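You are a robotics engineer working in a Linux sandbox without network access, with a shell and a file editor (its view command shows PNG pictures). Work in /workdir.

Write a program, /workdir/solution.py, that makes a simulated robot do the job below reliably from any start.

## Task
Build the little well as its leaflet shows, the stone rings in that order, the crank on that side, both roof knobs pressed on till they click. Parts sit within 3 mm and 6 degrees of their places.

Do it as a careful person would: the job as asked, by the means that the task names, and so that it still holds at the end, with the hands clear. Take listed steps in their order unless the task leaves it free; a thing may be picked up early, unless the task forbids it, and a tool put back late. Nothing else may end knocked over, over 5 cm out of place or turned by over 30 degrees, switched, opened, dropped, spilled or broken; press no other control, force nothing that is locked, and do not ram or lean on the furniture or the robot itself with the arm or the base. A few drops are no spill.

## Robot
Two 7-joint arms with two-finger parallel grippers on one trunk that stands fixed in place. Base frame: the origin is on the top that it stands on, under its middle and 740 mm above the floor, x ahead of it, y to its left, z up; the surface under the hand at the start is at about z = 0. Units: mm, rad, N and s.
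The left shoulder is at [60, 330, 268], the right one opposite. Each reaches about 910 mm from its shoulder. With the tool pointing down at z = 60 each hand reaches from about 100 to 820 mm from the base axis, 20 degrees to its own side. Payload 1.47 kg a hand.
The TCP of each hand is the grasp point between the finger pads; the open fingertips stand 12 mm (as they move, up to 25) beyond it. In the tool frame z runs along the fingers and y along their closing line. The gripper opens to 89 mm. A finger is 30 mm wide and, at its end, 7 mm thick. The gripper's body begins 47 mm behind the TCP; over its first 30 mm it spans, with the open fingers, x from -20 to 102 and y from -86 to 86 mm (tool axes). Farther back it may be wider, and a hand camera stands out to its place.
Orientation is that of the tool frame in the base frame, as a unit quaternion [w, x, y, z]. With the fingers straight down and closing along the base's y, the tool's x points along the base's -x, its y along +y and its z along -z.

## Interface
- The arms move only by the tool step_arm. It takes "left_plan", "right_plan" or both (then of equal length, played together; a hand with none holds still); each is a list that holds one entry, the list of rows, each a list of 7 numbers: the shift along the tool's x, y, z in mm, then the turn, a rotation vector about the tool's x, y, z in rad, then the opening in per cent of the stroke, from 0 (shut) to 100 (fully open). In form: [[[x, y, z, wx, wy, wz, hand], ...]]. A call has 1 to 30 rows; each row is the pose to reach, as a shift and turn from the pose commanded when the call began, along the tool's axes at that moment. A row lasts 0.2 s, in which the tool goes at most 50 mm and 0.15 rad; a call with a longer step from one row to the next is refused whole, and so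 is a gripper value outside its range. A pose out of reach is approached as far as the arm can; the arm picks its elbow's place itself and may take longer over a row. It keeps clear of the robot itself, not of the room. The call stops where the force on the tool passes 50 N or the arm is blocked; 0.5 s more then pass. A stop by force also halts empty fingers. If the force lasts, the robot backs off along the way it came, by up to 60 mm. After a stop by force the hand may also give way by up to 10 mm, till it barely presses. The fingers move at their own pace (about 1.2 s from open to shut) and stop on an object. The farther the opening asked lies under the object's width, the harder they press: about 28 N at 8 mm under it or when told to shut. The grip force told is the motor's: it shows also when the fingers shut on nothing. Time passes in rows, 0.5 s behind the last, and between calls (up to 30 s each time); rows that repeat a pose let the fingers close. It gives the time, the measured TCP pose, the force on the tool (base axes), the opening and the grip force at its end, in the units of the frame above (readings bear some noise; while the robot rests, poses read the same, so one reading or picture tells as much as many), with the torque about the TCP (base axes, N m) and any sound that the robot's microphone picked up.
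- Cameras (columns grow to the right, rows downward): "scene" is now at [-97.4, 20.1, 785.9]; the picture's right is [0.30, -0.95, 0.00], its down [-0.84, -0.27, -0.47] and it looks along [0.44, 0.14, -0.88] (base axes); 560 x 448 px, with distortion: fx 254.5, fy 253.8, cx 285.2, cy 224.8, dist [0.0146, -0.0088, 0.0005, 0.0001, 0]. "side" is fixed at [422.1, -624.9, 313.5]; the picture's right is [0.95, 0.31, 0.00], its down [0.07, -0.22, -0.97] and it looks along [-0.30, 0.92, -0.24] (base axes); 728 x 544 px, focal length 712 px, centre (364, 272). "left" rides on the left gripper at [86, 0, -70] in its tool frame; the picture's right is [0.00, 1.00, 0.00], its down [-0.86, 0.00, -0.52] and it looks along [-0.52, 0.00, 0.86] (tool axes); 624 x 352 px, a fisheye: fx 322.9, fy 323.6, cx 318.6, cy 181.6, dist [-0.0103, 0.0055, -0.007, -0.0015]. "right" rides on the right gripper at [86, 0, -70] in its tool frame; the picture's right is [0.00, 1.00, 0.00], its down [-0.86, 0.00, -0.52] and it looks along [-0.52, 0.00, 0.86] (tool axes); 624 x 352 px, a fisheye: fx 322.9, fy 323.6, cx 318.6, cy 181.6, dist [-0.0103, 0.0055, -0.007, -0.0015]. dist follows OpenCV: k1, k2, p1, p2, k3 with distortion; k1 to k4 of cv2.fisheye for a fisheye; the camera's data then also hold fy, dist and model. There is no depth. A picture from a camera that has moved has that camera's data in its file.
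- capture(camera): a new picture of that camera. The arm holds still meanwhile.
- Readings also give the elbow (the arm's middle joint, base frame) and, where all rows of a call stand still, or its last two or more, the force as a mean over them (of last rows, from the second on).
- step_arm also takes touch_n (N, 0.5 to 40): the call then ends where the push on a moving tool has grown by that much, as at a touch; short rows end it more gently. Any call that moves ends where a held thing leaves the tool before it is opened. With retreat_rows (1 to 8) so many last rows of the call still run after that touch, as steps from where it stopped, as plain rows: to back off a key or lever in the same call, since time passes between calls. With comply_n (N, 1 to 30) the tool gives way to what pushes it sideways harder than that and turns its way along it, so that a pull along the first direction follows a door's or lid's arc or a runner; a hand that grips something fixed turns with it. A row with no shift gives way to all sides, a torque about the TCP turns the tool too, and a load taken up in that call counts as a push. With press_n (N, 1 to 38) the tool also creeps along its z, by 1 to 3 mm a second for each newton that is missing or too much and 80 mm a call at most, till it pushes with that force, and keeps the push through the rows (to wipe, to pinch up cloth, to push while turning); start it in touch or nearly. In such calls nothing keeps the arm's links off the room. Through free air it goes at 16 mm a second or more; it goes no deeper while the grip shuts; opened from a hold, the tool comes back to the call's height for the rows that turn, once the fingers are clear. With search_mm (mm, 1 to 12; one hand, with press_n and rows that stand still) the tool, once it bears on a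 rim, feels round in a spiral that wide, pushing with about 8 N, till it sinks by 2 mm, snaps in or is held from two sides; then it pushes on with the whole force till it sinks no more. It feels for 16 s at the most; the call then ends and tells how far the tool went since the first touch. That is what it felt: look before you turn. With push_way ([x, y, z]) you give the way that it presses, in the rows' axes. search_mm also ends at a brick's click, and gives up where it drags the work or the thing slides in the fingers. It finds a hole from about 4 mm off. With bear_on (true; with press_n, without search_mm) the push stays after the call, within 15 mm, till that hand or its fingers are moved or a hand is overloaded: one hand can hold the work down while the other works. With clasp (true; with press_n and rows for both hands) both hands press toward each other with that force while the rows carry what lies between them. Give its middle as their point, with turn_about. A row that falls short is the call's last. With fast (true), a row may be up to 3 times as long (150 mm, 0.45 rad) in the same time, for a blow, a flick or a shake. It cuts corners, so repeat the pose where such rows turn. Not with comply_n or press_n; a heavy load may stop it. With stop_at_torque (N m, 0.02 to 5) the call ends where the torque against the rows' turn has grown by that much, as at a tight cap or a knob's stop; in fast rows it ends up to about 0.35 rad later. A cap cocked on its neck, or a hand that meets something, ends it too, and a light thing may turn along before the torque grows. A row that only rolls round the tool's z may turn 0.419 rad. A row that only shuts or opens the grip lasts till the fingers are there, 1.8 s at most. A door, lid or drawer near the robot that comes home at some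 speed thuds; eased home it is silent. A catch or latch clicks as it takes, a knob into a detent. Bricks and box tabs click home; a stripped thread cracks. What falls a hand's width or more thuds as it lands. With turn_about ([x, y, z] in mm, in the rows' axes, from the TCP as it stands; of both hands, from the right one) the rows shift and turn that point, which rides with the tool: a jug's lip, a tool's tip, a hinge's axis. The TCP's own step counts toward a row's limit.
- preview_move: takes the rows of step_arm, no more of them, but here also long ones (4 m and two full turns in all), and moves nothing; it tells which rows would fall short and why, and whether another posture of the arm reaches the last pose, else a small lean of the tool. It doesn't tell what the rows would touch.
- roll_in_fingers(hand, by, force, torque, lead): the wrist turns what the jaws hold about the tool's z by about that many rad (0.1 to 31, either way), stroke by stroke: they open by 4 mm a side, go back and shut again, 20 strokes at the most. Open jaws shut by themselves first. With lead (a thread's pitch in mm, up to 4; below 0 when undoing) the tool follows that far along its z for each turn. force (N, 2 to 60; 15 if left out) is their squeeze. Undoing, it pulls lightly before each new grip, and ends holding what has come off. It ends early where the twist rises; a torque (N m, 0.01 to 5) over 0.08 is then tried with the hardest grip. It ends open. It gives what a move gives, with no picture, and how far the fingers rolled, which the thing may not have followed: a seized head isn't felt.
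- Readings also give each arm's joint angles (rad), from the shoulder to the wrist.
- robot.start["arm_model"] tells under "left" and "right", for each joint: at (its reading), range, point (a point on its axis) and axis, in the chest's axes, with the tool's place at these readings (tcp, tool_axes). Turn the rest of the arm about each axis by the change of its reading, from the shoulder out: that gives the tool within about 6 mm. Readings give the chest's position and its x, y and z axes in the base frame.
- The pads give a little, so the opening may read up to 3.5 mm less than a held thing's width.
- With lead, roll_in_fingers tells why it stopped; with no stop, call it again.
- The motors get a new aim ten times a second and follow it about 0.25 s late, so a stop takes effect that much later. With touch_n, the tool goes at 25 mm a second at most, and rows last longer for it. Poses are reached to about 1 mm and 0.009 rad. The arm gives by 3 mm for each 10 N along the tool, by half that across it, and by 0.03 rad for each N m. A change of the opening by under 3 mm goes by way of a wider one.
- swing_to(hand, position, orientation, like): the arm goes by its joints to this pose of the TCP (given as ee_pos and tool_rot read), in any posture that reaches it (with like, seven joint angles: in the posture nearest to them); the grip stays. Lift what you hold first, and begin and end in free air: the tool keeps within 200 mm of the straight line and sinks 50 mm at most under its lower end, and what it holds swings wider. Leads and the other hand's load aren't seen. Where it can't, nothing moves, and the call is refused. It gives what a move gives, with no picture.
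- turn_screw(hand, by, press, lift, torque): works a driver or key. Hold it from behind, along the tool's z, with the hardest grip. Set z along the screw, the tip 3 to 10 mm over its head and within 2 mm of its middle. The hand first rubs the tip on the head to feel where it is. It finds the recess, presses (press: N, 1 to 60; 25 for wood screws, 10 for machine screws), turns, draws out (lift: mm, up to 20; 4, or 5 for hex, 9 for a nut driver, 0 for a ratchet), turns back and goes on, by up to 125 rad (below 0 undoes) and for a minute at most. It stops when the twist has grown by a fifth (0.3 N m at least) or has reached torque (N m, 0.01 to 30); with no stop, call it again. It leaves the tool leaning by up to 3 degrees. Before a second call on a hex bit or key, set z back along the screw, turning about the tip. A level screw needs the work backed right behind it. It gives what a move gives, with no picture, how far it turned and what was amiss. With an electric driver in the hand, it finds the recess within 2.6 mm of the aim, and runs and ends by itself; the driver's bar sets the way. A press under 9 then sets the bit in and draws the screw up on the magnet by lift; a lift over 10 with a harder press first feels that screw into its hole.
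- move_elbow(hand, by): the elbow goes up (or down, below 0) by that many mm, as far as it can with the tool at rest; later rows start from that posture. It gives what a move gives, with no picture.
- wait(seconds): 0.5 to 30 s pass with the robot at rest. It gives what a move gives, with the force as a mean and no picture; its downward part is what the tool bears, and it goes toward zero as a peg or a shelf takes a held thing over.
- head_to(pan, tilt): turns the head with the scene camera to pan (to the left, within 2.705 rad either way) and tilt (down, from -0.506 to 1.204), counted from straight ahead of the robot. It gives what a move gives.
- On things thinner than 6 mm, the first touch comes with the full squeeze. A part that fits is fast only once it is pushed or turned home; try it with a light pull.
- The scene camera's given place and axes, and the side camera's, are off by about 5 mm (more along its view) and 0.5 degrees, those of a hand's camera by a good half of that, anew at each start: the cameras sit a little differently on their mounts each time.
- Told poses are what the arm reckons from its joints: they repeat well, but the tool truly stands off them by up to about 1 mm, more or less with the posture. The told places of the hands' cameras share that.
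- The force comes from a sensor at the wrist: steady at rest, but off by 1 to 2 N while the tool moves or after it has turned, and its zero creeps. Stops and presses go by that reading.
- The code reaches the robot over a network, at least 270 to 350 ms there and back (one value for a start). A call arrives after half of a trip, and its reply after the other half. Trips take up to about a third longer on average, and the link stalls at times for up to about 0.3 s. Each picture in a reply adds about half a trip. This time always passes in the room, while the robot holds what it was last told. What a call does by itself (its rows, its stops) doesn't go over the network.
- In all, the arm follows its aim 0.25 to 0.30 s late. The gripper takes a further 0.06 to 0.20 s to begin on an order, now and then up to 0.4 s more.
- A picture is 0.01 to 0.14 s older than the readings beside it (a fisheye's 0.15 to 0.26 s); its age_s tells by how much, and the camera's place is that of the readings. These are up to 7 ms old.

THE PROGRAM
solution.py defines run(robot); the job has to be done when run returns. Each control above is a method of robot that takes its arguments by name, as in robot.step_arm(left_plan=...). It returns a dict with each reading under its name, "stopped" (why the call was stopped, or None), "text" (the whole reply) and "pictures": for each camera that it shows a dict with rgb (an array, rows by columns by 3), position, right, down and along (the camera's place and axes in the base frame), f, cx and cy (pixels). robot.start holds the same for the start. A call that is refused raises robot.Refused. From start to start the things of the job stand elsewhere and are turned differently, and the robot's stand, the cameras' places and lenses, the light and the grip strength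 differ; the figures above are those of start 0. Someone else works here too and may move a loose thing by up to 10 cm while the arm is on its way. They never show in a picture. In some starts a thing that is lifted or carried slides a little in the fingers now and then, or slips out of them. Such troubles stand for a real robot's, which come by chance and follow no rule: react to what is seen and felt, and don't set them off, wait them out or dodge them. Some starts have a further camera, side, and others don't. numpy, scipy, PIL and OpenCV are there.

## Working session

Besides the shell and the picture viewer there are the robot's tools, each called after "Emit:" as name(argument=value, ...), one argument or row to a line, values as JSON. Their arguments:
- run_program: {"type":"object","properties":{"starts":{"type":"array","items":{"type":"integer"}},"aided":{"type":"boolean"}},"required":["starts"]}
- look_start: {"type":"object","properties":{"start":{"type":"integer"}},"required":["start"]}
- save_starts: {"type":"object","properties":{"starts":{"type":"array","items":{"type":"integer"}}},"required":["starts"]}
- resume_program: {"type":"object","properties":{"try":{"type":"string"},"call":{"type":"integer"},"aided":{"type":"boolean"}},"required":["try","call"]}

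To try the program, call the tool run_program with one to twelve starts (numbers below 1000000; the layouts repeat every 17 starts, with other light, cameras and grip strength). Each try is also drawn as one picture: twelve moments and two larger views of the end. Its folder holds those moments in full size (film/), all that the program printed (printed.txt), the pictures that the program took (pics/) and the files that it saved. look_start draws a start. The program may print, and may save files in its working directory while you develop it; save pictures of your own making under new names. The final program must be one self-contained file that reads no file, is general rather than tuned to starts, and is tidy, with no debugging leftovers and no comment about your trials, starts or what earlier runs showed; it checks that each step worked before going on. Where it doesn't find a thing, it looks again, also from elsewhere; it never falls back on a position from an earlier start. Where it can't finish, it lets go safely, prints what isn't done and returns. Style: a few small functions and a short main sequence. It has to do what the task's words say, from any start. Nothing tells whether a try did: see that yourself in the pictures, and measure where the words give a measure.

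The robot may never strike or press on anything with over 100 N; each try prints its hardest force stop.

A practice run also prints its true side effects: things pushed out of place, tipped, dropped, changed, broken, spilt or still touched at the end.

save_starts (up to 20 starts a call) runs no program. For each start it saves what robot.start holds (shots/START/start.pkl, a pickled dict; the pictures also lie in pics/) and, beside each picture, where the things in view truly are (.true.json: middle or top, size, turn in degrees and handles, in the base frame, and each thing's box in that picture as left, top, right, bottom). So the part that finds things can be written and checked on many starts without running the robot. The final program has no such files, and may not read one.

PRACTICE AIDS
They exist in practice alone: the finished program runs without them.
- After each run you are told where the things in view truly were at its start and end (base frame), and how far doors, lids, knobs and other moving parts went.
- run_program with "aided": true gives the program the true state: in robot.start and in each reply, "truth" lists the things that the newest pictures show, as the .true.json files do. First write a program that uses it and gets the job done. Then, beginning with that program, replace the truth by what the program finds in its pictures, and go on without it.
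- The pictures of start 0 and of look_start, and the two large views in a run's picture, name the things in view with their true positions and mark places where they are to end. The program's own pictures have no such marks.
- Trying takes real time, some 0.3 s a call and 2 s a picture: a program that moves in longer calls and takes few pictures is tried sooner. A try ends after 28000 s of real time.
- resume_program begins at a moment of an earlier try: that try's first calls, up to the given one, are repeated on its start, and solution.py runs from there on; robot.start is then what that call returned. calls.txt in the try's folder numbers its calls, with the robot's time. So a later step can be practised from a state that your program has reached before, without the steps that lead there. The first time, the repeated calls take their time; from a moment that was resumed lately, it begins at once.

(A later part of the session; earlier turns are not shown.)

```bash
cd /workdir && cat src/40_arm.py src/50_room.py
```

```text
# ---------------------------------------------------------------- an arm

class Trouble(Exception):
    """A step didn't work out; it may be tried anew."""


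class Refusal(Trouble):
    """The robot wouldn't make a move."""


def wrap(angle):
    return (angle + np.pi) % (2 * np.pi) - np.pi


class Arm:
    """Kinematics, clear paths and the moves of one arm. The room gives the solids to keep clear of."""

    def __init__(self, robot, name, room):
        self.robot, self.name, self.room = robot, name, room
        self.reply = robot.start
        self.grip, self.aim = self.opening, self.pose
        self.mount_error = np.eye(4)
        self.carry(None, None)
        self.clicked = False
        model = robot.start["arm_model"][name]
        chest = shift(*robot.start["chest position"])
        chest[:3, :3] = np.transpose(robot.start["chest axes"])
        # Near the end of a rolling joint's range the arm would swing its elbow about by itself.
        self.limits = np.array(model["range"]) + np.outer([0.13, 0, 0.13, 0, 0.13, 0, 0.13], (1, -1))
        self.axes, self.pivots = unit(model["axis"] @ chest[:3, :3].T), moved(chest, model["point"])
        tool = shift(*model["tcp"])
        tool[:3, :3] = np.transpose(model["tool_axes"])
        upright = self.links(-np.array(model["at"]))
        self.flange = upright[7] @ chest @ tool
        self.axes = np.array([link[:3, :3] @ axis for link, axis in zip(upright, self.axes)])
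        self.pivots = np.array([moved(link, pivot) for link, pivot in zip(upright, self.pivots)])
        self.foot = self.pivots[0] * (1, 1, 0)
        outward = np.array([1, np.sign(self.foot[1]), 1])
        self.spheres = np.array([(link, *(self.foot + outward * point), radius)
                                 for link, a, b, radius in LINKS for point in np.linspace(a, b, 3)])
        self.column = [rod(64, (0, 14), shift(*self.foot)), rod(50, (0, 200), shift(*self.foot)),
                       box((-105, 0), (-35, 35), (0, 70), shift(*self.foot))]
        self.mount = inv(self.pose) @ camera_pose(robot.start["pictures"][name])

    def reading(self, key):
        return np.array(self.reply[f"{self.name}_{key}"], float)

    @property
    def pose(self):
        pose = shift(*self.reading("ee_pos"))
        pose[:3, :3] = Rotation.from_quat(np.roll(self.reading("tool_rot"), -1)).as_matrix()
        return pose

    @property
    def joints(self):
        return self.reading("joint angles")

    @property
    def opening(self):
        return float(self.reading("gripper_width"))

    @property
    def hand(self):
        """The gripper and its load as spheres in the tool's frame."""
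        return np.vstack([hand_spheres(self.grip), self.load])

    def carry(self, part, held):
        """Notes which part the fingers hold, and its pose in the tool's frame."""
        self.part, self.held, self.load = part, held, np.zeros((0, 4))
        if part:
            points = np.unique(np.rint(outline(placed(held, part.kind.shape), spot(self.mount), 16)[0] / 3), axis=0) * 3
            self.load, part.pose = np.column_stack([points, np.full(len(points), 2)]), None

    def leftmost(self):
        """The greatest y that the arm takes up."""
        return max((self.body(self.joints)[:, 1] + self.spheres[:, 4]).max(),
                   (moved(self.pose, self.hand[:, :3])[:, 1] + self.hand[:, 3]).max())

    def links(self, joints):
        """How each link has moved at these joint angles (of any number of postures)."""
        turns = Rotation.from_rotvec((joints[..., None] * self.axes).reshape(-1, 3)).as_matrix()
        steps = np.tile(np.eye(4), (*joints.shape, 1, 1))
        steps[..., :3, :3] = turns.reshape(*joints.shape, 3, 3)
        steps[..., :3, 3] = self.pivots - (steps[..., :3, :3] @ self.pivots[..., None])[..., 0]
        links = [np.broadcast_to(np.eye(4), (*joints.shape[:-1], 4, 4))]
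        for k in range(7):
            links.append(links[-1] @ steps[..., k, :, :])
        return np.stack(links, -3)

    def tools(self, joints):
        return self.links(joints)[..., 7, :, :] @ self.flange

    def converge(self, joints, poses, rounds=14):
        """The nearest postures that reach the poses, and by how much they miss."""
        for _ in range(rounds):
            links = self.links(joints)
            tools = links[:, 7] @ self.flange
            axes = (links[:, :7, :3, :3] @ self.axes[..., None])[..., 0]
            pivots = (links[:, :7, :3, :3] @ self.pivots[..., None])[..., 0] + links[:, :7, :3, 3]
            rates = np.concatenate([np.cross(axes, tools[:, None, :3, 3] - pivots) / 300, axes], -1)
            turns = Rotation.from_matrix(poses[:, :3, :3] @ tools[:, :3, :3].swapaxes(1, 2)).as_rotvec()
            miss = np.concatenate([(poses - tools)[:, :3, 3] / 300, turns], -1)
            step = (rates @ np.linalg.solve(rates.swapaxes(1, 2) @ rates + 1e-3 * np.eye(6), miss[..., None]))[..., 0]
            joints = joints + step / np.maximum(1, 2 * np.abs(step).max(1, keepdims=True))
        return joints, 300 * norm(miss, axis=1)

    def body(self, joints):
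        """The middles of the links' spheres."""
        links = self.links(joints)[..., self.spheres[:, 0].astype(int), :, :]
        return (links[..., :3, :3] @ self.spheres[:, 1:4, None])[..., 0] + links[..., :3, 3]

    def solids(self, links):
        """The column and these links, as they stand."""
        return self.column + [ball(radius, middle) for middle, (link, *_, radius) in zip(self.body(self.joints), self.spheres)
                              if link in links]

    def link_room(self, joints, solids):
        """How far the arm keeps from the solids and, with the hand, from itself."""
        link, radius, body = self.spheres[:, 0], self.spheres[:, 4], self.body(joints)
        room = (distance(solids, body[:, link > 1]) - radius[link > 1]).min(1)
        hand = hand_spheres(self.grip)
        hand, tools = hand[hand[:, 3] > 10], self.tools(joints)
        guard = self.hand_room(tools, GUARD, [rod(52, (0, 300), shift(*self.foot))])
        outer = np.concatenate([body[:, link > 4], hand[:, :3] @ tools[:, :3, :3].swapaxes(1, 2) + tools[:, None, :3, 3]], 1)
        sizes = np.r_[radius[link > 4], hand[:, 3]]
        apart = norm(outer[:, :, None] - body[:, None, link < 4], axis=-1) - sizes[:, None] - radius[link < 4]
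        return np.min([room, guard, apart.min((1, 2)), (distance(self.column, outer) - sizes).min(1)], 0)

    @staticmethod
    def hand_room(tools, spheres, solids):
        """How far spheres that ride on the tool keep from the solids at each of its poses."""
        points = spheres[:, :3] @ tools[:, :3, :3].swapaxes(1, 2) + tools[:, None, :3, 3]
        return (distance(solids, points) - spheres[:, 3]).min(1)

    def spare(self, joints):
        return np.minimum(joints - self.limits[:, 0], self.limits[:, 1] - joints)

    def postures(self, poses):
        """A good posture for each pose, and its cost: infinite where there is none."""
        poses, swivels = np.array(poses), np.array([-2, -1.4, -0.9, -0.5, -0.2, 0, 0.2, 0.5, 0.9, 1.4, 2])
        wrists = poses[:, :3, 3] - 200 * poses[:, :3, 2] - self.foot
        reach = np.clip(norm(wrists[:, :2], axis=1) / 700, 0.3, 0.9)[:, None]
        seeds = np.zeros((len(poses), len(swivels), 7))
        seeds[..., 0], seeds[..., 2] = np.arctan2(wrists[:, 1], wrists[:, 0])[:, None] - swivels, swivels
        seeds[..., 1], seeds[..., 3], seeds[..., 5] = 2.2 * reach - 1.4, 3.6 - 2.4 * reach, 1.2
        seeds[..., ::2] *= self.axes[::2, 2]
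        seeds, goals = seeds.reshape(-1, 7), np.repeat(poses, len(swivels), 0)
        twisted = self.tools(seeds)[:, :3, :3].swapaxes(1, 2) @ goals[:, :3, :3]
        seeds[:, 6] = self.axes[6, 2] * np.arctan2(twisted[:, 1, 0] - twisted[:, 0, 1], twisted[:, 0, 0] + twisted[:, 1, 1])
        joints, miss = self.converge(seeds, goals)
        joints[:, ::2] = wrap(joints[:, ::2])
        spare, room = self.spare(joints), self.link_room(joints, self.room.fixed())
        cost = (np.abs(joints - self.joints) @ [2, 2, 2, 2, 1, 1, 0.6] + 2 * joints[:, 4] ** 2 + joints[:, 2] ** 2
                + 150 * (np.maximum(0.35 - spare, 0) ** 2).sum(1) + (np.maximum(55 - room, 0) / 9) ** 2)
        cost[(miss > 1) | (spare.min(1) < 0.04) | (room < 12) | (joints[:, 3] < 0.55)] = np.inf
        best = np.arange(len(poses)) * len(swivels) + cost.reshape(len(poses), -1).argmin(1)
        return joints[best], cost[best]

    def follow(self, joints, poses, margin=10):
        """Whether the arm can go from each of the postures along its column of poses."""
        can = True
        for row in np.reshape(poses, (-1, len(joints), 4, 4)):
            joints, miss = self.converge(joints, row, 4)
            can &= (miss < 2) & (self.spare(joints).min(1) > 0.01) & (self.link_room(joints, self.room.fixed()) > margin)
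        return can

    def swing_is_clear(self, a, b):
        """Whether the joints can go straight from a to b; an end that is tight itself allows as much."""
        joints = np.linspace(a, b, int(np.abs(b - a).max() / 0.03) + 3)
        tools, solids = self.tools(joints), self.room.solids()
        rooms = {24: self.link_room(joints, self.room.fixed()), 14: self.hand_room(tools, self.hand, solids + self.column)}
        ramp = np.minimum(np.arange(len(joints)), 12)
        return all((room >= np.minimum(np.minimum(room[0] + ramp, room[-1] + ramp[::-1]) - 1.5, margin)).all()
                   for margin, room in rooms.items())

    def route(self, goal):
        """Postures that lead to the goal posture without touching anything, or None."""
        start, ends = self.joints, self.tools(np.array([self.joints, goal]))
        if self.swing_is_clear(start, goal):
            return [goal]
        between = self.tools((start + goal) / 2)
        rises = (25, 60, 110, 170, 240)
        offers = [shift(dx, dy, dz) @ pose for dz in rises for pose in (*ends, between)
                  for dx, dy in ((0, 0), (60, -50), (-40, -70))]
        offers += [shift(*(self.foot + (300, dy, dz))) @ turn(z=yaw) @ DOWN
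                   for dy in (-150, 0) for dz in (260, 380) for yaw in (90, 180, 270)]
        joints, cost = self.postures(offers)
        joints = joints[np.isfinite(cost)]
        solids = self.room.solids() + self.column
        joints = joints[self.hand_room(self.tools(joints), self.hand, solids) > 12]
        nodes = [start, *joints, goal]
        places = self.tools(np.array(nodes))[:, :3, 3]
        lengths = norm(np.array(nodes)[:, None] - nodes, axis=-1) + norm(places[:, None] - places, axis=-1) / 150 + 0.5
        clear, last = set(), len(nodes) - 1
        for _ in range(400):
            onward, chain = dijkstra(lengths, indices=last, return_predecessors=True)[1], [0]
            if onward[0] < 0:
                break
            while chain[-1] != last:
                chain.append(onward[chain[-1]])
            legs = list(zip(chain, chain[1:]))
            for a, b in legs[-1:] + legs[:-1]:
                if (a, b) not in clear and not self.swing_is_clear(nodes[a], nodes[b]):
                    lengths[a, b] = lengths[b, a] = np.inf
                    break
                clear.add((a, b))
            else:
                return [nodes[k] for k in chain[1:]]
        return None

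    def call(self, control, aim, **arguments):
        """Runs a control that leads to the aim, and returns why it was stopped, if it was."""
        try:
            self.reply = getattr(self.robot, control)(**arguments)
        except self.robot.Refused as refusal:
            raise Refusal(f"the robot refused a move: {refusal}") from None
        miss = untwist(inv(aim) @ self.pose)
        self.aim = aim if norm(miss[:3]) < 1.5 and norm(miss[3:]) < 1 and not self.reply["stopped"] else self.pose
        for sound in re.findall(r"snap|click|pop", " ".join(re.findall(r"heard:.*", self.reply["text"]))):
            self.clicked = sound != "pop"
        if self.part and self.opening < self.part.kind.pinch.width - 6:
            name = self.part.name
            self.carry(None, None)
            raise Trouble(f"the {name} slipped out of the fingers")
        return self.reply["stopped"]

    def swing(self, start, goal):
        """Goes by the joints. Close to its own column the arm refuses that, so such stretches are gone in rows."""
        pose = self.tools(goal)
        quaternion = np.roll(Rotation.from_matrix(pose[:3, :3]).as_quat(), 1)
        try:
            stop = self.call("swing_to", pose, hand=self.name, position=spot(pose).tolist(),
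                             orientation=quaternion.tolist(), like=goal.tolist())
        except Refusal as refusal:
            log('refused', str(refusal), goal, spot(pose), self.link_room(np.array([start, goal]), self.room.fixed()))
            if np.abs(goal - start).max() > 0.25:
                self.swing(start, (start + goal) / 2)
                return self.swing((start + goal) / 2, goal)
            stop = self.step(self.tools(np.linspace(start, goal, 9)[1:]))
            log('rows', self.joints - goal)
        if stop or np.abs(self.joints - goal).max() > 0.8:
            raise Trouble(f"a swing went astray: {stop}")

    def travel(self, poses, costs=0, then=None):
        """Swings to the best of the poses that can be reached and returns its index, or None if there is none.

        then gives for each pose one that the tool must be able to go on to in a straight line."""
        poses = np.array(poses)
        costs, ends = costs + np.zeros(len(poses)), poses if then is None else then
        clear = np.flatnonzero(self.hand_room(poses, self.hand, self.room.solids() + self.column) > 3)
        offers = []
        for these in ([poses] if then is None else [poses, then]) if len(clear) else ():
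            joints, cost = self.postures(these[clear])
            offers += zip(cost + costs[clear] + 3 * (these is then), clear, self.converge(joints, poses[clear])[0])
        offers = sorted((offer for offer in offers if offer[0] < np.inf), key=lambda offer: offer[0])
        usable = ((k, joints) for _, k, joints in offers if self.follow(joints[None], [poses[k], *straight(poses[k], ends[k], 20)]))
        for k, joints in itertools.islice(usable, 4):
            route = self.route(joints)
            if route:
                for start, goal in zip([self.joints, *route], route):
                    self.swing(start, goal)
                return k
        return None

    def step(self, poses, **options):
        sixes = [untwist(inv(self.aim) @ pose) for pose in poses]
        rows = [[*six[:3].tolist(), *np.radians(six[3:]).tolist(), 100 * min(self.grip / FULLY_OPEN, 1)] for six in sixes]
        stop = self.call("step_arm", poses[-1], **{f"{self.name}_plan": [rows]}, **options)
        if not stop and norm(spot(self.pose) - spot(poses[-1])) > 5:
            raise Trouble("a move fell short")
        return stop

    def move(self, pose, stride=25):
        """Goes straight to a near pose."""
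        stop = self.step(straight(self.aim, pose, stride))
        if stop:
            raise Trouble(f"a move was stopped: {stop}")

    def feel(self, pose, stride, force):
        """Goes straight to a near pose unless it meets this force; tells whether it did."""
        return bool(self.step(straight(self.aim, pose, stride), touch_n=force))

    def can_move(self, pose):
        """Whether the straight way to a near pose is clear."""
        poses = straight(self.aim, pose, 15)
        return (self.hand_room(np.array(poses), self.hand, self.room.solids() + self.column).min() > 5
                and self.follow(self.joints[None], poses, 22)[0])

        self.grip = opening
        return self.step([self.aim])

    def look(self):
        return View(self.robot.capture(camera=self.name)["pictures"][self.name], self)

    def view_poses(self, target, ways, distances):
        """Tool poses whose camera looks at the target along one of the ways, in any roll."""
        poses = []
        for way, far, roll in itertools.product(ways, distances, range(0, 360, 30)):
            camera = shift(*(target - far * way))
            camera[:3, :3] = Rotation.align_vectors([way], [[0, 0, 1]])[0].as_matrix()
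            poses.append(camera @ turn(z=roll) @ inv(self.mount))
        return np.array(poses)


def straight(a, b, stride):
    """Up to 30 poses from a (left out) to b, about a stride and at most 7 degrees apart."""
    six = untwist(inv(a) @ b)
    count = min(int(max(norm(six[:3]) / stride, norm(six[3:]) / 7)) + 1, 30)
    return [a @ twist(six * k / count) for k in range(1, count + 1)]
# ---------------------------------------------------------------- finding things

SURE = 0.24  # a fit that scores less isn't believed


class Thing:
    """A thing of the kit. Its riders are the parts that stand in it or on it.

    Once it has been handled it may have fallen, and its haunts are the poses above the table that it may be in."""

    def __init__(self, name, pose=None):
        self.name, self.kind, self.pose, self.riders, self.haunts = name, KINDS[name], pose, [], []

    @property
    def solids(self):
        return [] if self.pose is None else placed(self.pose, self.kind.shape)

    @property
    def laden(self):
        """Its kind, with the riders as part of the shape."""
        if not self.riders:
            return self.kind
        more = placed(inv(self.pose), [solid for rider in self.riders for solid in rider.solids])
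        return self.kind._replace(shape=self.kind.shape + more, period=360)

    @property
    def forms(self):
        """The kinds that it may look like."""
        return [KINDS[self.name], TUMBLED[self.name]] if self.haunts and self.name in TUMBLED else [self.laden]

    def adopt(self, found):
        self.kind = self.kind if self.riders else found.kind
        self.move_to(found.pose)

    def move_to(self, pose):
        for rider in self.riders:
            rider.pose = pose @ inv(self.pose) @ rider.pose
        self.pose = pose


class Room:
    """What is known of the place. Things not known are taken to be no higher than the clutter."""

    def __init__(self):
        self.wall, self.wall_strength, self.clutter = 2000, 0.12, 275
        self.base, self.leaflet, self.block = Thing("base"), Thing("leaflet"), Thing("block")
        self.idle_arm, self.parts, self.views = [], [], []
        self.ghosts, self.shunned = [], []

    @property
    def posts(self):
        """The posts that stand on the base, by the number of their socket."""
        return {int(spot(inv(self.base.pose) @ part.pose)[0] > 0): part for part in self.base.riders if part.name == "post"}

    @property
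    def loose(self):
        return [part for part in self.parts if part not in self.base.riders]

    def fixed(self):
        wall = box((-500, 1500), (self.wall, self.wall + 500), (0, 1500))
        return [wall, *HEAD_POLE, *self.idle_arm, *self.leaflet.solids[:1]]

    def things(self, but=()):
        return [solid for thing in (self.base, self.block, *self.parts) if thing not in but for solid in thing.solids]

    def floor(self):
        return placed(shift(z=self.clutter), TABLE)

    def solids(self):
        return self.fixed() + self.things() + self.floor() + self.ghosts

    def note(self, view):
        """Keeps a view of the table, and takes the wall to stand just behind the table's edge in it."""
        self.views.append(view)
        strength, edge = table_edge(view, int(spot(view.camera)[1]) + 30)
        if strength > self.wall_strength:
            self.wall, self.wall_strength = edge + 5, strength

    def search(self, thing, views, middle, half, decoys=(), yaws=None):
        """The best fit for a thing within half of the middle, apart from the other things."""
        kind, others = thing.kind, self.things([thing, *thing.riders])
        others += self.leaflet.solids[:1] if thing is not self.leaflet else []
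        alike = [solid for other in (self.block, *self.parts) for solid in other.solids
                 if other not in (thing, *thing.riders) and likeness(kind.paint, np.array(PAINTS[other.kind.paint][0])) > 0.5]
        plan, fits = Plan(views, middle[:2], half, [*HEAD_POLE, *decoys, *(alike if thing.haunts else others)]), []
        for form in thing.forms:
            guesses = plan.guesses(kind if thing.riders else form, np.eye(4), yaws or range(0, form.period or 1, 5))
            if thing.haunts:
                guesses += [] if form.lying is None else plan.guesses(form, form.lying, range(0, 360, 5), 10)
                guesses = [landed(form, pose, views[-1], others) for pose in guesses] + thing.haunts
            fits += [settle(form, pose, views, HEAD_POLE + others, 6 if thing.haunts else 4) for pose in guesses]
        fits = [found for found in fits if np.median(distance([*others, *decoys], moved(found.pose, found.kind.probes))) > 2]
        return max(fits, key=lambda found: found.score, default=NOTHING)


def landed(kind, pose, view, solids):
    """Where a part rests on the solids that, in the view, seems to lie on the table in this pose."""
    middle = spot(pose @ kind.shape[0].pose)
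    rise = spot(dropped(kind.shape, pose, solids) @ kind.shape[0].pose)[2] - middle[2]
    sight = spot(view.camera) - middle
    return dropped(kind.shape, shift(*sight[:2] * rise / sight[2]) @ pose, solids)


def look_down(arm, target, distances, turned=0, lean=0):
    """Takes a picture round a spot from above, with its long side about along y unless turned."""
    ways = [moved(turn(z=around) @ turn(y=lean + more), (0, 0, -1)) for around in range(0, 360, 60) for more in (0, 15)]
    poses = arm.view_poses(np.array(target), np.unique(np.round(ways, 6), axis=0), distances)
    cameras = turn(z=turned) @ poses @ arm.mount
    if arm.travel(poses, 100 * (1 + cameras[:, 2, 2]) + 10 * (1 + poses[:, 2, 2]) + 8 * abs(cameras[:, 0, 0])) is None:
        return []
    arm.room.note(arm.look())
    return arm.room.views[-1:]


def park(arm):
    """Takes an arm high over the table; gives the solids that it then takes up."""
    arm.travel([shift(*(arm.foot + (270, -50, 350))) @ turn(z=yaw) @ DOWN for yaw in range(-60, 61, 30)])
    return arm.solids(range(1, 8)) + [ball(110, moved(arm.pose, (20, 0, -70)))]


def find_base(arm, room):
    start = spot(arm.pose)[1] - 100
    for x, dy in itertools.product((280, 480, 150), (0, -250, 250, -500)):
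        views = look_down(arm, (x, start + dy, 0), (400, 440))
        found = room.search(room.base, views, (x, start + dy), (300, 450)) if views else NOTHING
        if found.score > SURE:
            room.base.pose = found.pose
            return
    raise Trouble("didn't find the base")


def find_leaflet(arm, room):
    x, y, _ = spot(room.base.pose)
    for dy in (0, 150, -150, 300, -300):
        look_down(arm, (x + 200, y + dy, 0), (400, 440))
        found = room.search(room.leaflet, room.views, (x + 280, y), (160, 500), yaws=range(-110, -69))
        if found.score > SURE:
            room.leaflet.pose, room.clutter = found.pose, 170
            return
    raise Trouble("didn't find the leaflet")


def find(arm, room, thing, around):
    """Finds a thing in the views so far, or else in new ones, first from over a spot. What isn't sure is looked at closely."""
    x, y, _ = spot(room.base.pose)
    lookouts = [(x + dx, y + dy) for dx in (-130, 130) for dy in (-190, 0, 190)]
    lookouts = [around[:2], around[:2], *sorted(lookouts, key=lambda at: norm(at - around[:2]))]
    room.ghosts = [solid for pose in thing.haunts for solid in placed(pose, thing.kind.shape)]
    views = room.views[-6:]
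    for lap in range(2):
        decoys = []
        for k, at in enumerate(lookouts):
            found = room.search(thing, views, (x, y), np.array([300, 320]) + 12 * k, decoys) if views else NOTHING
            if SURE / 2 < found.score and (found.score < SURE or thing.haunts):
                hunch = moved(found.pose, found.kind.probes).mean(0)
                log('hunch', thing.name, k, found.score, untwist(found.pose))
                room.ghosts += placed(found.pose, found.kind.shape)
                views = look_down(arm, hunch, (190, 230, 280), 45)
                found = room.search(thing, views, hunch, (150, 150), decoys) if views else NOTHING
                decoys.append(ball(12, hunch))
            log('find', thing.name, 'TUMBLED' * (found.kind is TUMBLED.get(thing.name, 0)), k, found.score, None if found.pose is None else untwist(found.pose))
            if found.score > SURE:
                room.ghosts = []
                return thing.adopt(found._replace(pose=faced(thing.name, found.pose, views, room.things([thing]))))
            views = look_down(arm, (*at, 0), (270, 310), 90 * ((k + lap) % 2), 25 * (k == 1))
    raise Trouble(f"didn't find the {thing.name}")


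def find_posts(room):
    """Finds which way the two posts stand in their block."""
    block = room.block
    block.pose = settle(block.kind, block.pose, room.views, (), 8).pose
    block.riders = [Thing("post", faced("post", block.pose @ nest, room.views, block.solids)) for nest in NESTS]
    room.parts = list(block.riders)


def calibrate_on_base(arm, room):
    views = []
    for yaw in (90, 180, 270):
        offers = list(itertools.product((0, -20, 20), (115, 145, 185)))
        poses = [shift(*spot(room.base.pose)[:2], z) @ turn(z=yaw + more) @ DOWN for more, z in offers]
        if arm.travel(poses, [abs(more) / 4 + z / 4 for more, z in offers]) is not None:
            views.append(arm.look())
    if len(views) < 2:
        raise Trouble("couldn't get a close look at the base")
    room.base.pose = calibrate(arm, room.base.kind.shape, room.base.pose, views)


def survey(arm, room):
    """Finds the base, the leaflet and all parts, and calibrates the hand's camera."""
    find_base(arm, room)
    find_leaflet(arm, room)
    x, y, _ = spot(room.base.pose)
    for dx, dy in ((110, 170), (-110, 170), (-130, -150), (110, -150)):
        look_down(arm, (x + dx, y + dy, 0), (300, 340))
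    find(arm, room, room.block, np.array([x, y + 150]))
    find_posts(room)
    room.clutter = 55
    calibrate_on_base(arm, room)
    find_posts(room)
    for name in ("roof", "beam", "windlass", "red ring", "cream ring", "grey ring", "grey ring", "knob", "knob", "pail"):
        room.parts.append(Thing(name))
        find(arm, room, room.parts[-1], np.array([x - 100, y + 100]))
```

```bash
cd /workdir && cat src/55_leaflet.py src/60_pick.py
```

```text
# ---------------------------------------------------------------- reading the leaflet

# Patches of the sheet: the flanks of the rings in steps 2 and 3, in the order in which they go on,
# and the two ends of the well as drawn from above, where the crank may stand out.
RING_MARKS = [dots(u + np.r_[-10:-4.9:0.5, 5:10.1:0.5], v + np.r_[-4:3.1:0.5], [0])
              for u, v in ((-50, 222.5), (-50, 240), (50.5, 225), (50.5, 241))]
CRANK_MARKS = [dots(u + np.r_[-6:6.1:0.5], np.r_[43:53:0.5], [0]) for u in (170, 78)]

# Where a part belongs on the base, how far above that it meets what guides it, the sockets whose posts do that,
# and how far aside it may seem to sit: until the roof is on, the posts may lean with it.
Place = namedtuple("Place", "pose depth guides slack", defaults=[(), 3])


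def inks(arm, room, marks):
    """Yields the tints in patches of the leaflet, against its paper, from one viewpoint after another."""
    leaflet = room.leaflet
    for far, aside, tilt in itertools.product((175, 215), (0, 15, -15), (0, 15)):
        sheet = leaflet.pose @ SHEET
        way = (sheet @ turn(-tilt, aside))[:3, 2] * -1
        poses = arm.view_poses(moved(sheet, np.vstack(marks).mean(0)), [way], [far])
        if arm.travel(poses, 30 * abs((poses @ arm.mount)[:, 2, 0])) is None:
            continue
        view = arm.look()
        leaflet.pose = fit(leaflet.kind.shape, leaflet.pose, [view, *room.views[:2]], (8, 8, 0, 0, 0, 2)).pose
        if view.sees(moved(leaflet.pose @ SHEET, np.vstack(marks))).all():
            around = [mark.mean(0) + dots(np.r_[-24:25:2], np.r_[-6:7:2], [0]) for mark in marks]
            tints, papers = ([view.tints(moved(leaflet.pose @ SHEET, mark)) for mark in some] for some in (marks, around))
            yield [tint - paper[paper[:, 0] > np.percentile(paper[:, 0], 80)].mean(0) for tint, paper in zip(tints, papers)]


def lead(values):
    """By how much the greatest value exceeds the next."""
    return np.diff(np.sort(values))[-1]


def read_rings(arm, room):
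    """The rings from the bottom up: the reddest drawn is the red one, and the warmest other one the cream one."""
    for patches in inks(arm, room, RING_MARKS):
        tints = np.array([patch[patch[:, 0] < np.median(patch[:, 0])].mean(0) for patch in patches])
        red = tints[:, 1].argmax()
        warmth = np.where(np.arange(4) == red, -1, tints[:, 1] + tints[:, 2])
        log('rings', tints[:, 1], warmth)
        if lead(tints[:, 1]) > 0.06 and lead(warmth) > 0.02:
            return [{red: "red ring", warmth.argmax(): "cream ring"}.get(k, "grey ring") for k in range(4)]
    raise Trouble("couldn't read the order of the rings")


def read_crank(arm, room):
    """The windlass's turn on the base: 0 with its crank on the right, 180 with it on the left."""
    for patches in inks(arm, room, CRANK_MARKS):
        wood = [np.percentile(patch[:, 1], 98) for patch in patches]
        log('crank', np.array(wood))
        if lead(wood) > 0.05:
            return 180 * np.argmax(wood)
    raise Trouble("couldn't read the side of the crank")


def read_steps(arm, room):
    rings, crank = read_rings(arm, room), read_crank(arm, room)
    return [*((name, Place(SHAFT @ shift(z=12 * k), 46 - 12 * k)) for k, name in enumerate(rings)),
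            ("pail", Place(SEAT, 6)),
            *(("post", Place(socket, 18)) for socket in SOCKETS[::-1]),
            ("windlass", Place(shift(0, 8.3, 87.6) @ turn(z=crank), 9, (0, 1), 7)),
            ("beam", Place(shift(0, 20, 126), 45, (0, 1), 7)),
            ("roof", Place(shift(0, 20, 127), 35, (0, 1))),
            *(("knob", Place(SOCKETS[k] @ shift(z=150), 7, (k,), 3.5)) for k in (0, 1))]
# ---------------------------------------------------------------- ways to hold a part

SLANTS = (0, 8, -8, 16, -16, 24, -24, 32, -32, 42, -42, 52, -52)
LYING_SLANTS = (58, 50, 42, 34, 24, 0)
GAPS = (7, 5, 3.5, 2.5)  # between each open finger and the part
DETOUR = 35  # what it costs to set a part down on the way


def grasp(width, depth, slant):
    """The tool's pose round the origin, slanted about its closing line, with its lowest corner at this depth."""
    aside = 11 * np.tanh(slant / 22)
    over = (depth - (15 - abs(aside)) * np.sin(np.radians(abs(slant)))) / np.cos(np.radians(slant))
    return turn(y=slant) @ DOWN @ shift(aside, 0, over - fingertip(width))


def spins(period):
    return np.array([turn(z=yaw) for yaw in range(0, 360, period or 15)])


def holds_of(kind):
    """The tool's poses in a part's frame, by point, yaw, half turn and slant; their costs; and which do for building."""
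    width, points, depth, yaws, roll = kind.pinch
    grasps = [grasp(width, depth, slant) for slant in SLANTS]
    if kind.lying is not None:
        grasps += [turn(y=90 * side) @ grasp(width, width / 2 - 1.5, -side * slant) for side in (1, -1) for slant in LYING_SLANTS]
    holds = np.array([[[shift(*point) @ turn(x=roll) @ turn(z=yaw + half) @ grasps for half in (0, 180)]
                       for yaw in yaws] for point in points])
    lean = np.degrees(np.arccos(np.clip(-holds[..., 2, 2], -1, 1)))
    rank = np.arange(len(points)).reshape(-1, 1, 1, 1)
    askew = abs(np.sin(np.radians(2 * np.reshape(yaws, (-1, 1, 1))))) * bool(kind.period)
    tips = (holds @ [[-15, 15], [0, 0], [fingertip(width)] * 2, [1, 1]])[..., 2, :]
    free = Arm.hand_room(holds.reshape(-1, 4, 4), hand_spheres(width + 2), kind.shape).reshape(lean.shape) > 0
    builds = free & (rank == 0) & (lean < 35) & (tips.min(-1) > 0.5) & (not kind.rolls)
    return holds, np.where(free, lean / 2 + DETOUR * (lean > 45) + 3 * rank + 5 * askew, np.inf), builds


def clearance(kind, tools, solids, gap=GAPS[-1]):
    """How far the hand keeps from the solids when it comes down to these poses, open by the gap, and shuts."""
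    rooms = [Arm.hand_room(shift(z=rise) @ tools, hand_spheres(kind.pinch.width + 2 * gap), solids) for rise in (0, 15, 35, 60, 90, 120)]
    return np.min([*rooms, Arm.hand_room(tools, hand_spheres(kind.pinch.width), solids)], 0)


def tightness(kind, tools, solids):
    clear = clearance(kind, tools, solids)
    return np.where(clear > 1, 200 / np.maximum(clear, 1) ** 2, np.inf)


def opening_at(room, part, tool):
    """The opening that leaves the most play, to the part as well as to what stands round it."""
    gap = max(GAPS, key=lambda gap: min(gap, clearance(part.kind, tool[None], room.things([part]), gap)[0]))
    return part.kind.pinch.width + 2 * gap


def strain(arm, tools):
    """The cost of the postures at these poses, which is more where the arm can't rise from them as it is."""
    joints, costs = arm.postures(tools)
    return costs / 4 + 20 * ~arm.follow(joints, [shift(z=rise) @ tools for rise in (25, 50, 75)])


def awkwardness(arm, room, part, tools, costs=0, but=()):
    """Adds the cost of having the hand round the part at these poses: infinite if it can't get there untouched."""
    hand, solids = hand_spheres(part.kind.pinch.width), room.things([part, *but]) + room.fixed() + arm.column
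    terms = (lambda some: np.where((some[:, 2, 2] < -0.4) & (arm.hand_room(some, hand, TABLE) > 0.8), 0, np.inf),
             lambda some: tightness(part.kind, some, solids),
             lambda some: 8 * (arm.hand_room(some, hand[hand[:, 3] > 10], room.floor()) < 0),
             lambda some: strain(arm, some),
             lambda some: arm.postures(shift(z=70) @ some)[1] / 4)
    costs = costs + np.zeros(tools.shape[:-2])
    for term in terms:
        left = np.isfinite(costs)
        costs[left] += term(tools[left]) if left.any() else 0
    return costs


def hold_options(arm, room, part, place, but=()):
    """The ways to hold the part, what each costs, and with which it goes straight to its place, if it has one."""
    holds, costs, builds = holds_of(part.kind)
    take = awkwardness(arm, room, part, part.pose @ holds, costs, but)
    give = np.full(take.shape, np.inf)
    if place:
        give = awkwardness(arm, room, part, room.base.pose @ place.pose @ holds, np.where(builds, 0, np.inf), but)
        give = give.min({0: (1, 2), 180: 2, 360: ()}[part.kind.period], keepdims=True) + np.zeros(take.shape)
        give -= np.nan_to_num(give.min(), posinf=0)
    left = np.isfinite(take)
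    return holds[left], (take + np.minimum(give, DETOUR + 15))[left], (give < DETOUR + 15)[left]


def choose(arm, room, name, place):
    """The part to pick up next: the handiest one of this name, or a loose one that is in its way."""
    offers, detour = [], max(DETOUR - 10 * len(room.shunned), 10)
    for part in (part for part in room.loose if part.name == name):
        others = [other for other in room.loose if other is not part]
        holds, costs, _ = hold_options(arm, room, part, place, others)
        if len(holds):
            tight = np.array([tightness(part.kind, part.pose @ holds, other.solids) for other in others] + [0 * costs])
            costs += np.minimum(tight, detour).sum(0) + shunning(room, part.pose @ holds)
            worst = tight[:, costs.argmin()]
            offers.append((costs.min(), others[worst.argmax()] if worst.max() > detour else part))
            log('offer', name, costs.min(), offers[-1][1].name, worst.max())
    if not offers:
        raise Trouble(f"can't get at the {name}")
    return min(offers, key=lambda offer: offer[0])[1]


def shunning(room, tools):
    """The cost of being like poses in which there was trouble."""
    return sum(20 * (norm((tools - pose)[:, :2, 3], axis=1) < 80) * np.exp(-2 * ((tools - pose)[:, :3, :3] ** 2).sum((1, 2)))
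               for pose in room.shunned)


# ---------------------------------------------------------------- picking up

def raised(arm, room, tools):
    """The poses lifted until the hand and its load are well over the things."""
    rises, solids, hand = np.arange(168, -1, -6), room.things() + room.floor(), np.vstack([arm.hand, hand_spheres(0)])
    clear = np.cumprod([arm.hand_room(shift(z=rise) @ tools, hand, solids) > 12 for rise in rises], 0)
    return np.array([shift(z=rises[max(count - 1, 0)]) @ tool for count, tool in zip(clear.sum(0), tools)])


def lift(arm, room):
    high = raised(arm, room, arm.aim[None])[0]
    if not np.allclose(high, arm.aim):
        arm.move(high, 15)


def go_over(arm, room, tools, costs):
    """Goes over the best of the poses from which the tool can come straight down; gives its index."""
    order = np.argsort(costs)[:np.isfinite(costs).sum()]
    for some in (order[k:k + 12] for k in range(0, min(len(order), 60), 12)):
        best = arm.travel(raised(arm, room, tools[some]), costs[some], tools[some])
        if best is not None:
            return some[best]
    raise Trouble("found no clear way")


def come_down(arm, tool, force):
    """Goes over the pose and then down to it; tells whether a touch stopped it."""
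    arm.move(shift(z=max(spot(arm.aim)[2] - spot(tool)[2], 0)) @ tool)
    return arm.feel(tool, 5, force)


def look_again(arm, room, part):
    """Finds the part anew under the hand, for it may have been moved."""
    thing = room.block if part in room.block.riders else part
    view, before, screens = arm.look(), thing.pose, room.things([thing, *thing.riders])
    found = settle(thing.laden, before, [view], screens)
    other = room.search(thing, [view], spot(before), (170, 170))
    log('look', part.name, found.score, untwist(inv(before) @ found.pose)[[0, 1, 5]], 'other', other.score, untwist(other.pose) if other.score else None)
    DEV('hover', arm, part, view, before, found.pose)
    if found.score > max(SURE, other.score / 1.1):
        room.views.append(view)
    else:
        found, room.views = other, [view]
    if found.score < SURE:
        room.shunned.append(arm.pose)
        thing.haunts = thing.haunts or [before]
        return find(arm, room, thing, spot(before))
    thing.adopt(found)
    part.pose = faced(part.name, part.pose, room.views[-3:], room.things([part]))
    if thing is not part and settle(part.kind, part.pose, [view], room.things([part])).score < SURE / 2:
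        thing.riders.remove(part)
        look_again(arm, room, part)


def shut_on(arm, room, part, hold):
    """Takes a last look at the part between the fingers, centres them on it and shuts them."""
    view, screens = arm.look(), room.things([part])
    found, earlier = (fit(part.kind.shape, part.pose, [one], (2, 2, 0, 0, 0, 2), screens, shift(*spot(arm.aim)))
                      for one in (view, room.views[-1]))
    log('between', found.score, 'of', earlier.score, found.seen, untwist(inv(part.pose) @ found.pose)[[0, 1, 5]], 'hold', untwist(inv(DOWN) @ arm.aim)[3:])
    DEV('between', arm, part, view, part.pose)
    if found.score < max(SURE, 0.55 * earlier.score):
        raise Trouble(f"the {part.name} isn't between the fingers")
    off = spot(found.pose @ hold) - spot(part.pose @ hold)
    if norm(off) > 1:
        arm.move(shift(*off) @ arm.aim)
    spin = inv(found.pose) @ faced(part.name, found.pose, [*room.views[-3:], view], screens)
    arm.set_grip(0)
    log('shut', arm.opening, 'spin', heading(spin))
    room.views = []
    if abs(arm.opening - part.kind.pinch.width + 1) > 4:
        raise Trouble(f"missed the {part.name}")
    return inv(hold) @ spin


def pick(arm, room, part, place):
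    """Picks the part up, unless it has been moved; tells whether it is then held ready for its place."""
    holds, costs, ready = hold_options(arm, room, part, place)
    arm.grip = max(arm.grip, part.kind.pinch.width + 2 * GAPS[0])
    best = go_over(arm, room, part.pose @ holds, costs + shunning(room, part.pose @ holds))
    kind, hold, planned = part.kind, holds[best], part.pose @ holds[best]
    log('hold', part.name, 'cost', costs[best], 'ready', ready[best], 'lean', np.degrees(np.arccos(-hold[2, 2])), spot(hold))
    arm.set_grip(opening_at(room, part, planned))
    look_again(arm, room, part)
    part.pose = min(part.pose @ spins(part.kind.period), key=lambda pose: norm(untwist(inv(planned) @ pose @ hold)[3:]))
    off = untwist(inv(planned) @ part.pose @ hold)
    if part.kind is not kind or norm(off[:3]) > 8 or norm(off[3:]) > 12 or norm(spot(arm.aim)[:2] - spot(planned)[:2]) > 3:
        return False
    if come_down(arm, part.pose @ hold, 5):
        raise Trouble(f"touched something on the way to the {part.name}")
    held = shut_on(arm, room, part, hold)
    if part in room.block.riders:
        room.block.riders.remove(part)
    part.haunts = [part.pose] + ([room.base.pose @ place.pose] if place else [])
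    DEV('gripped', arm, part)
    arm.carry(part, held)
    lift(arm, room)
    DEV('lifted', arm, part)
    return ready[best]
```

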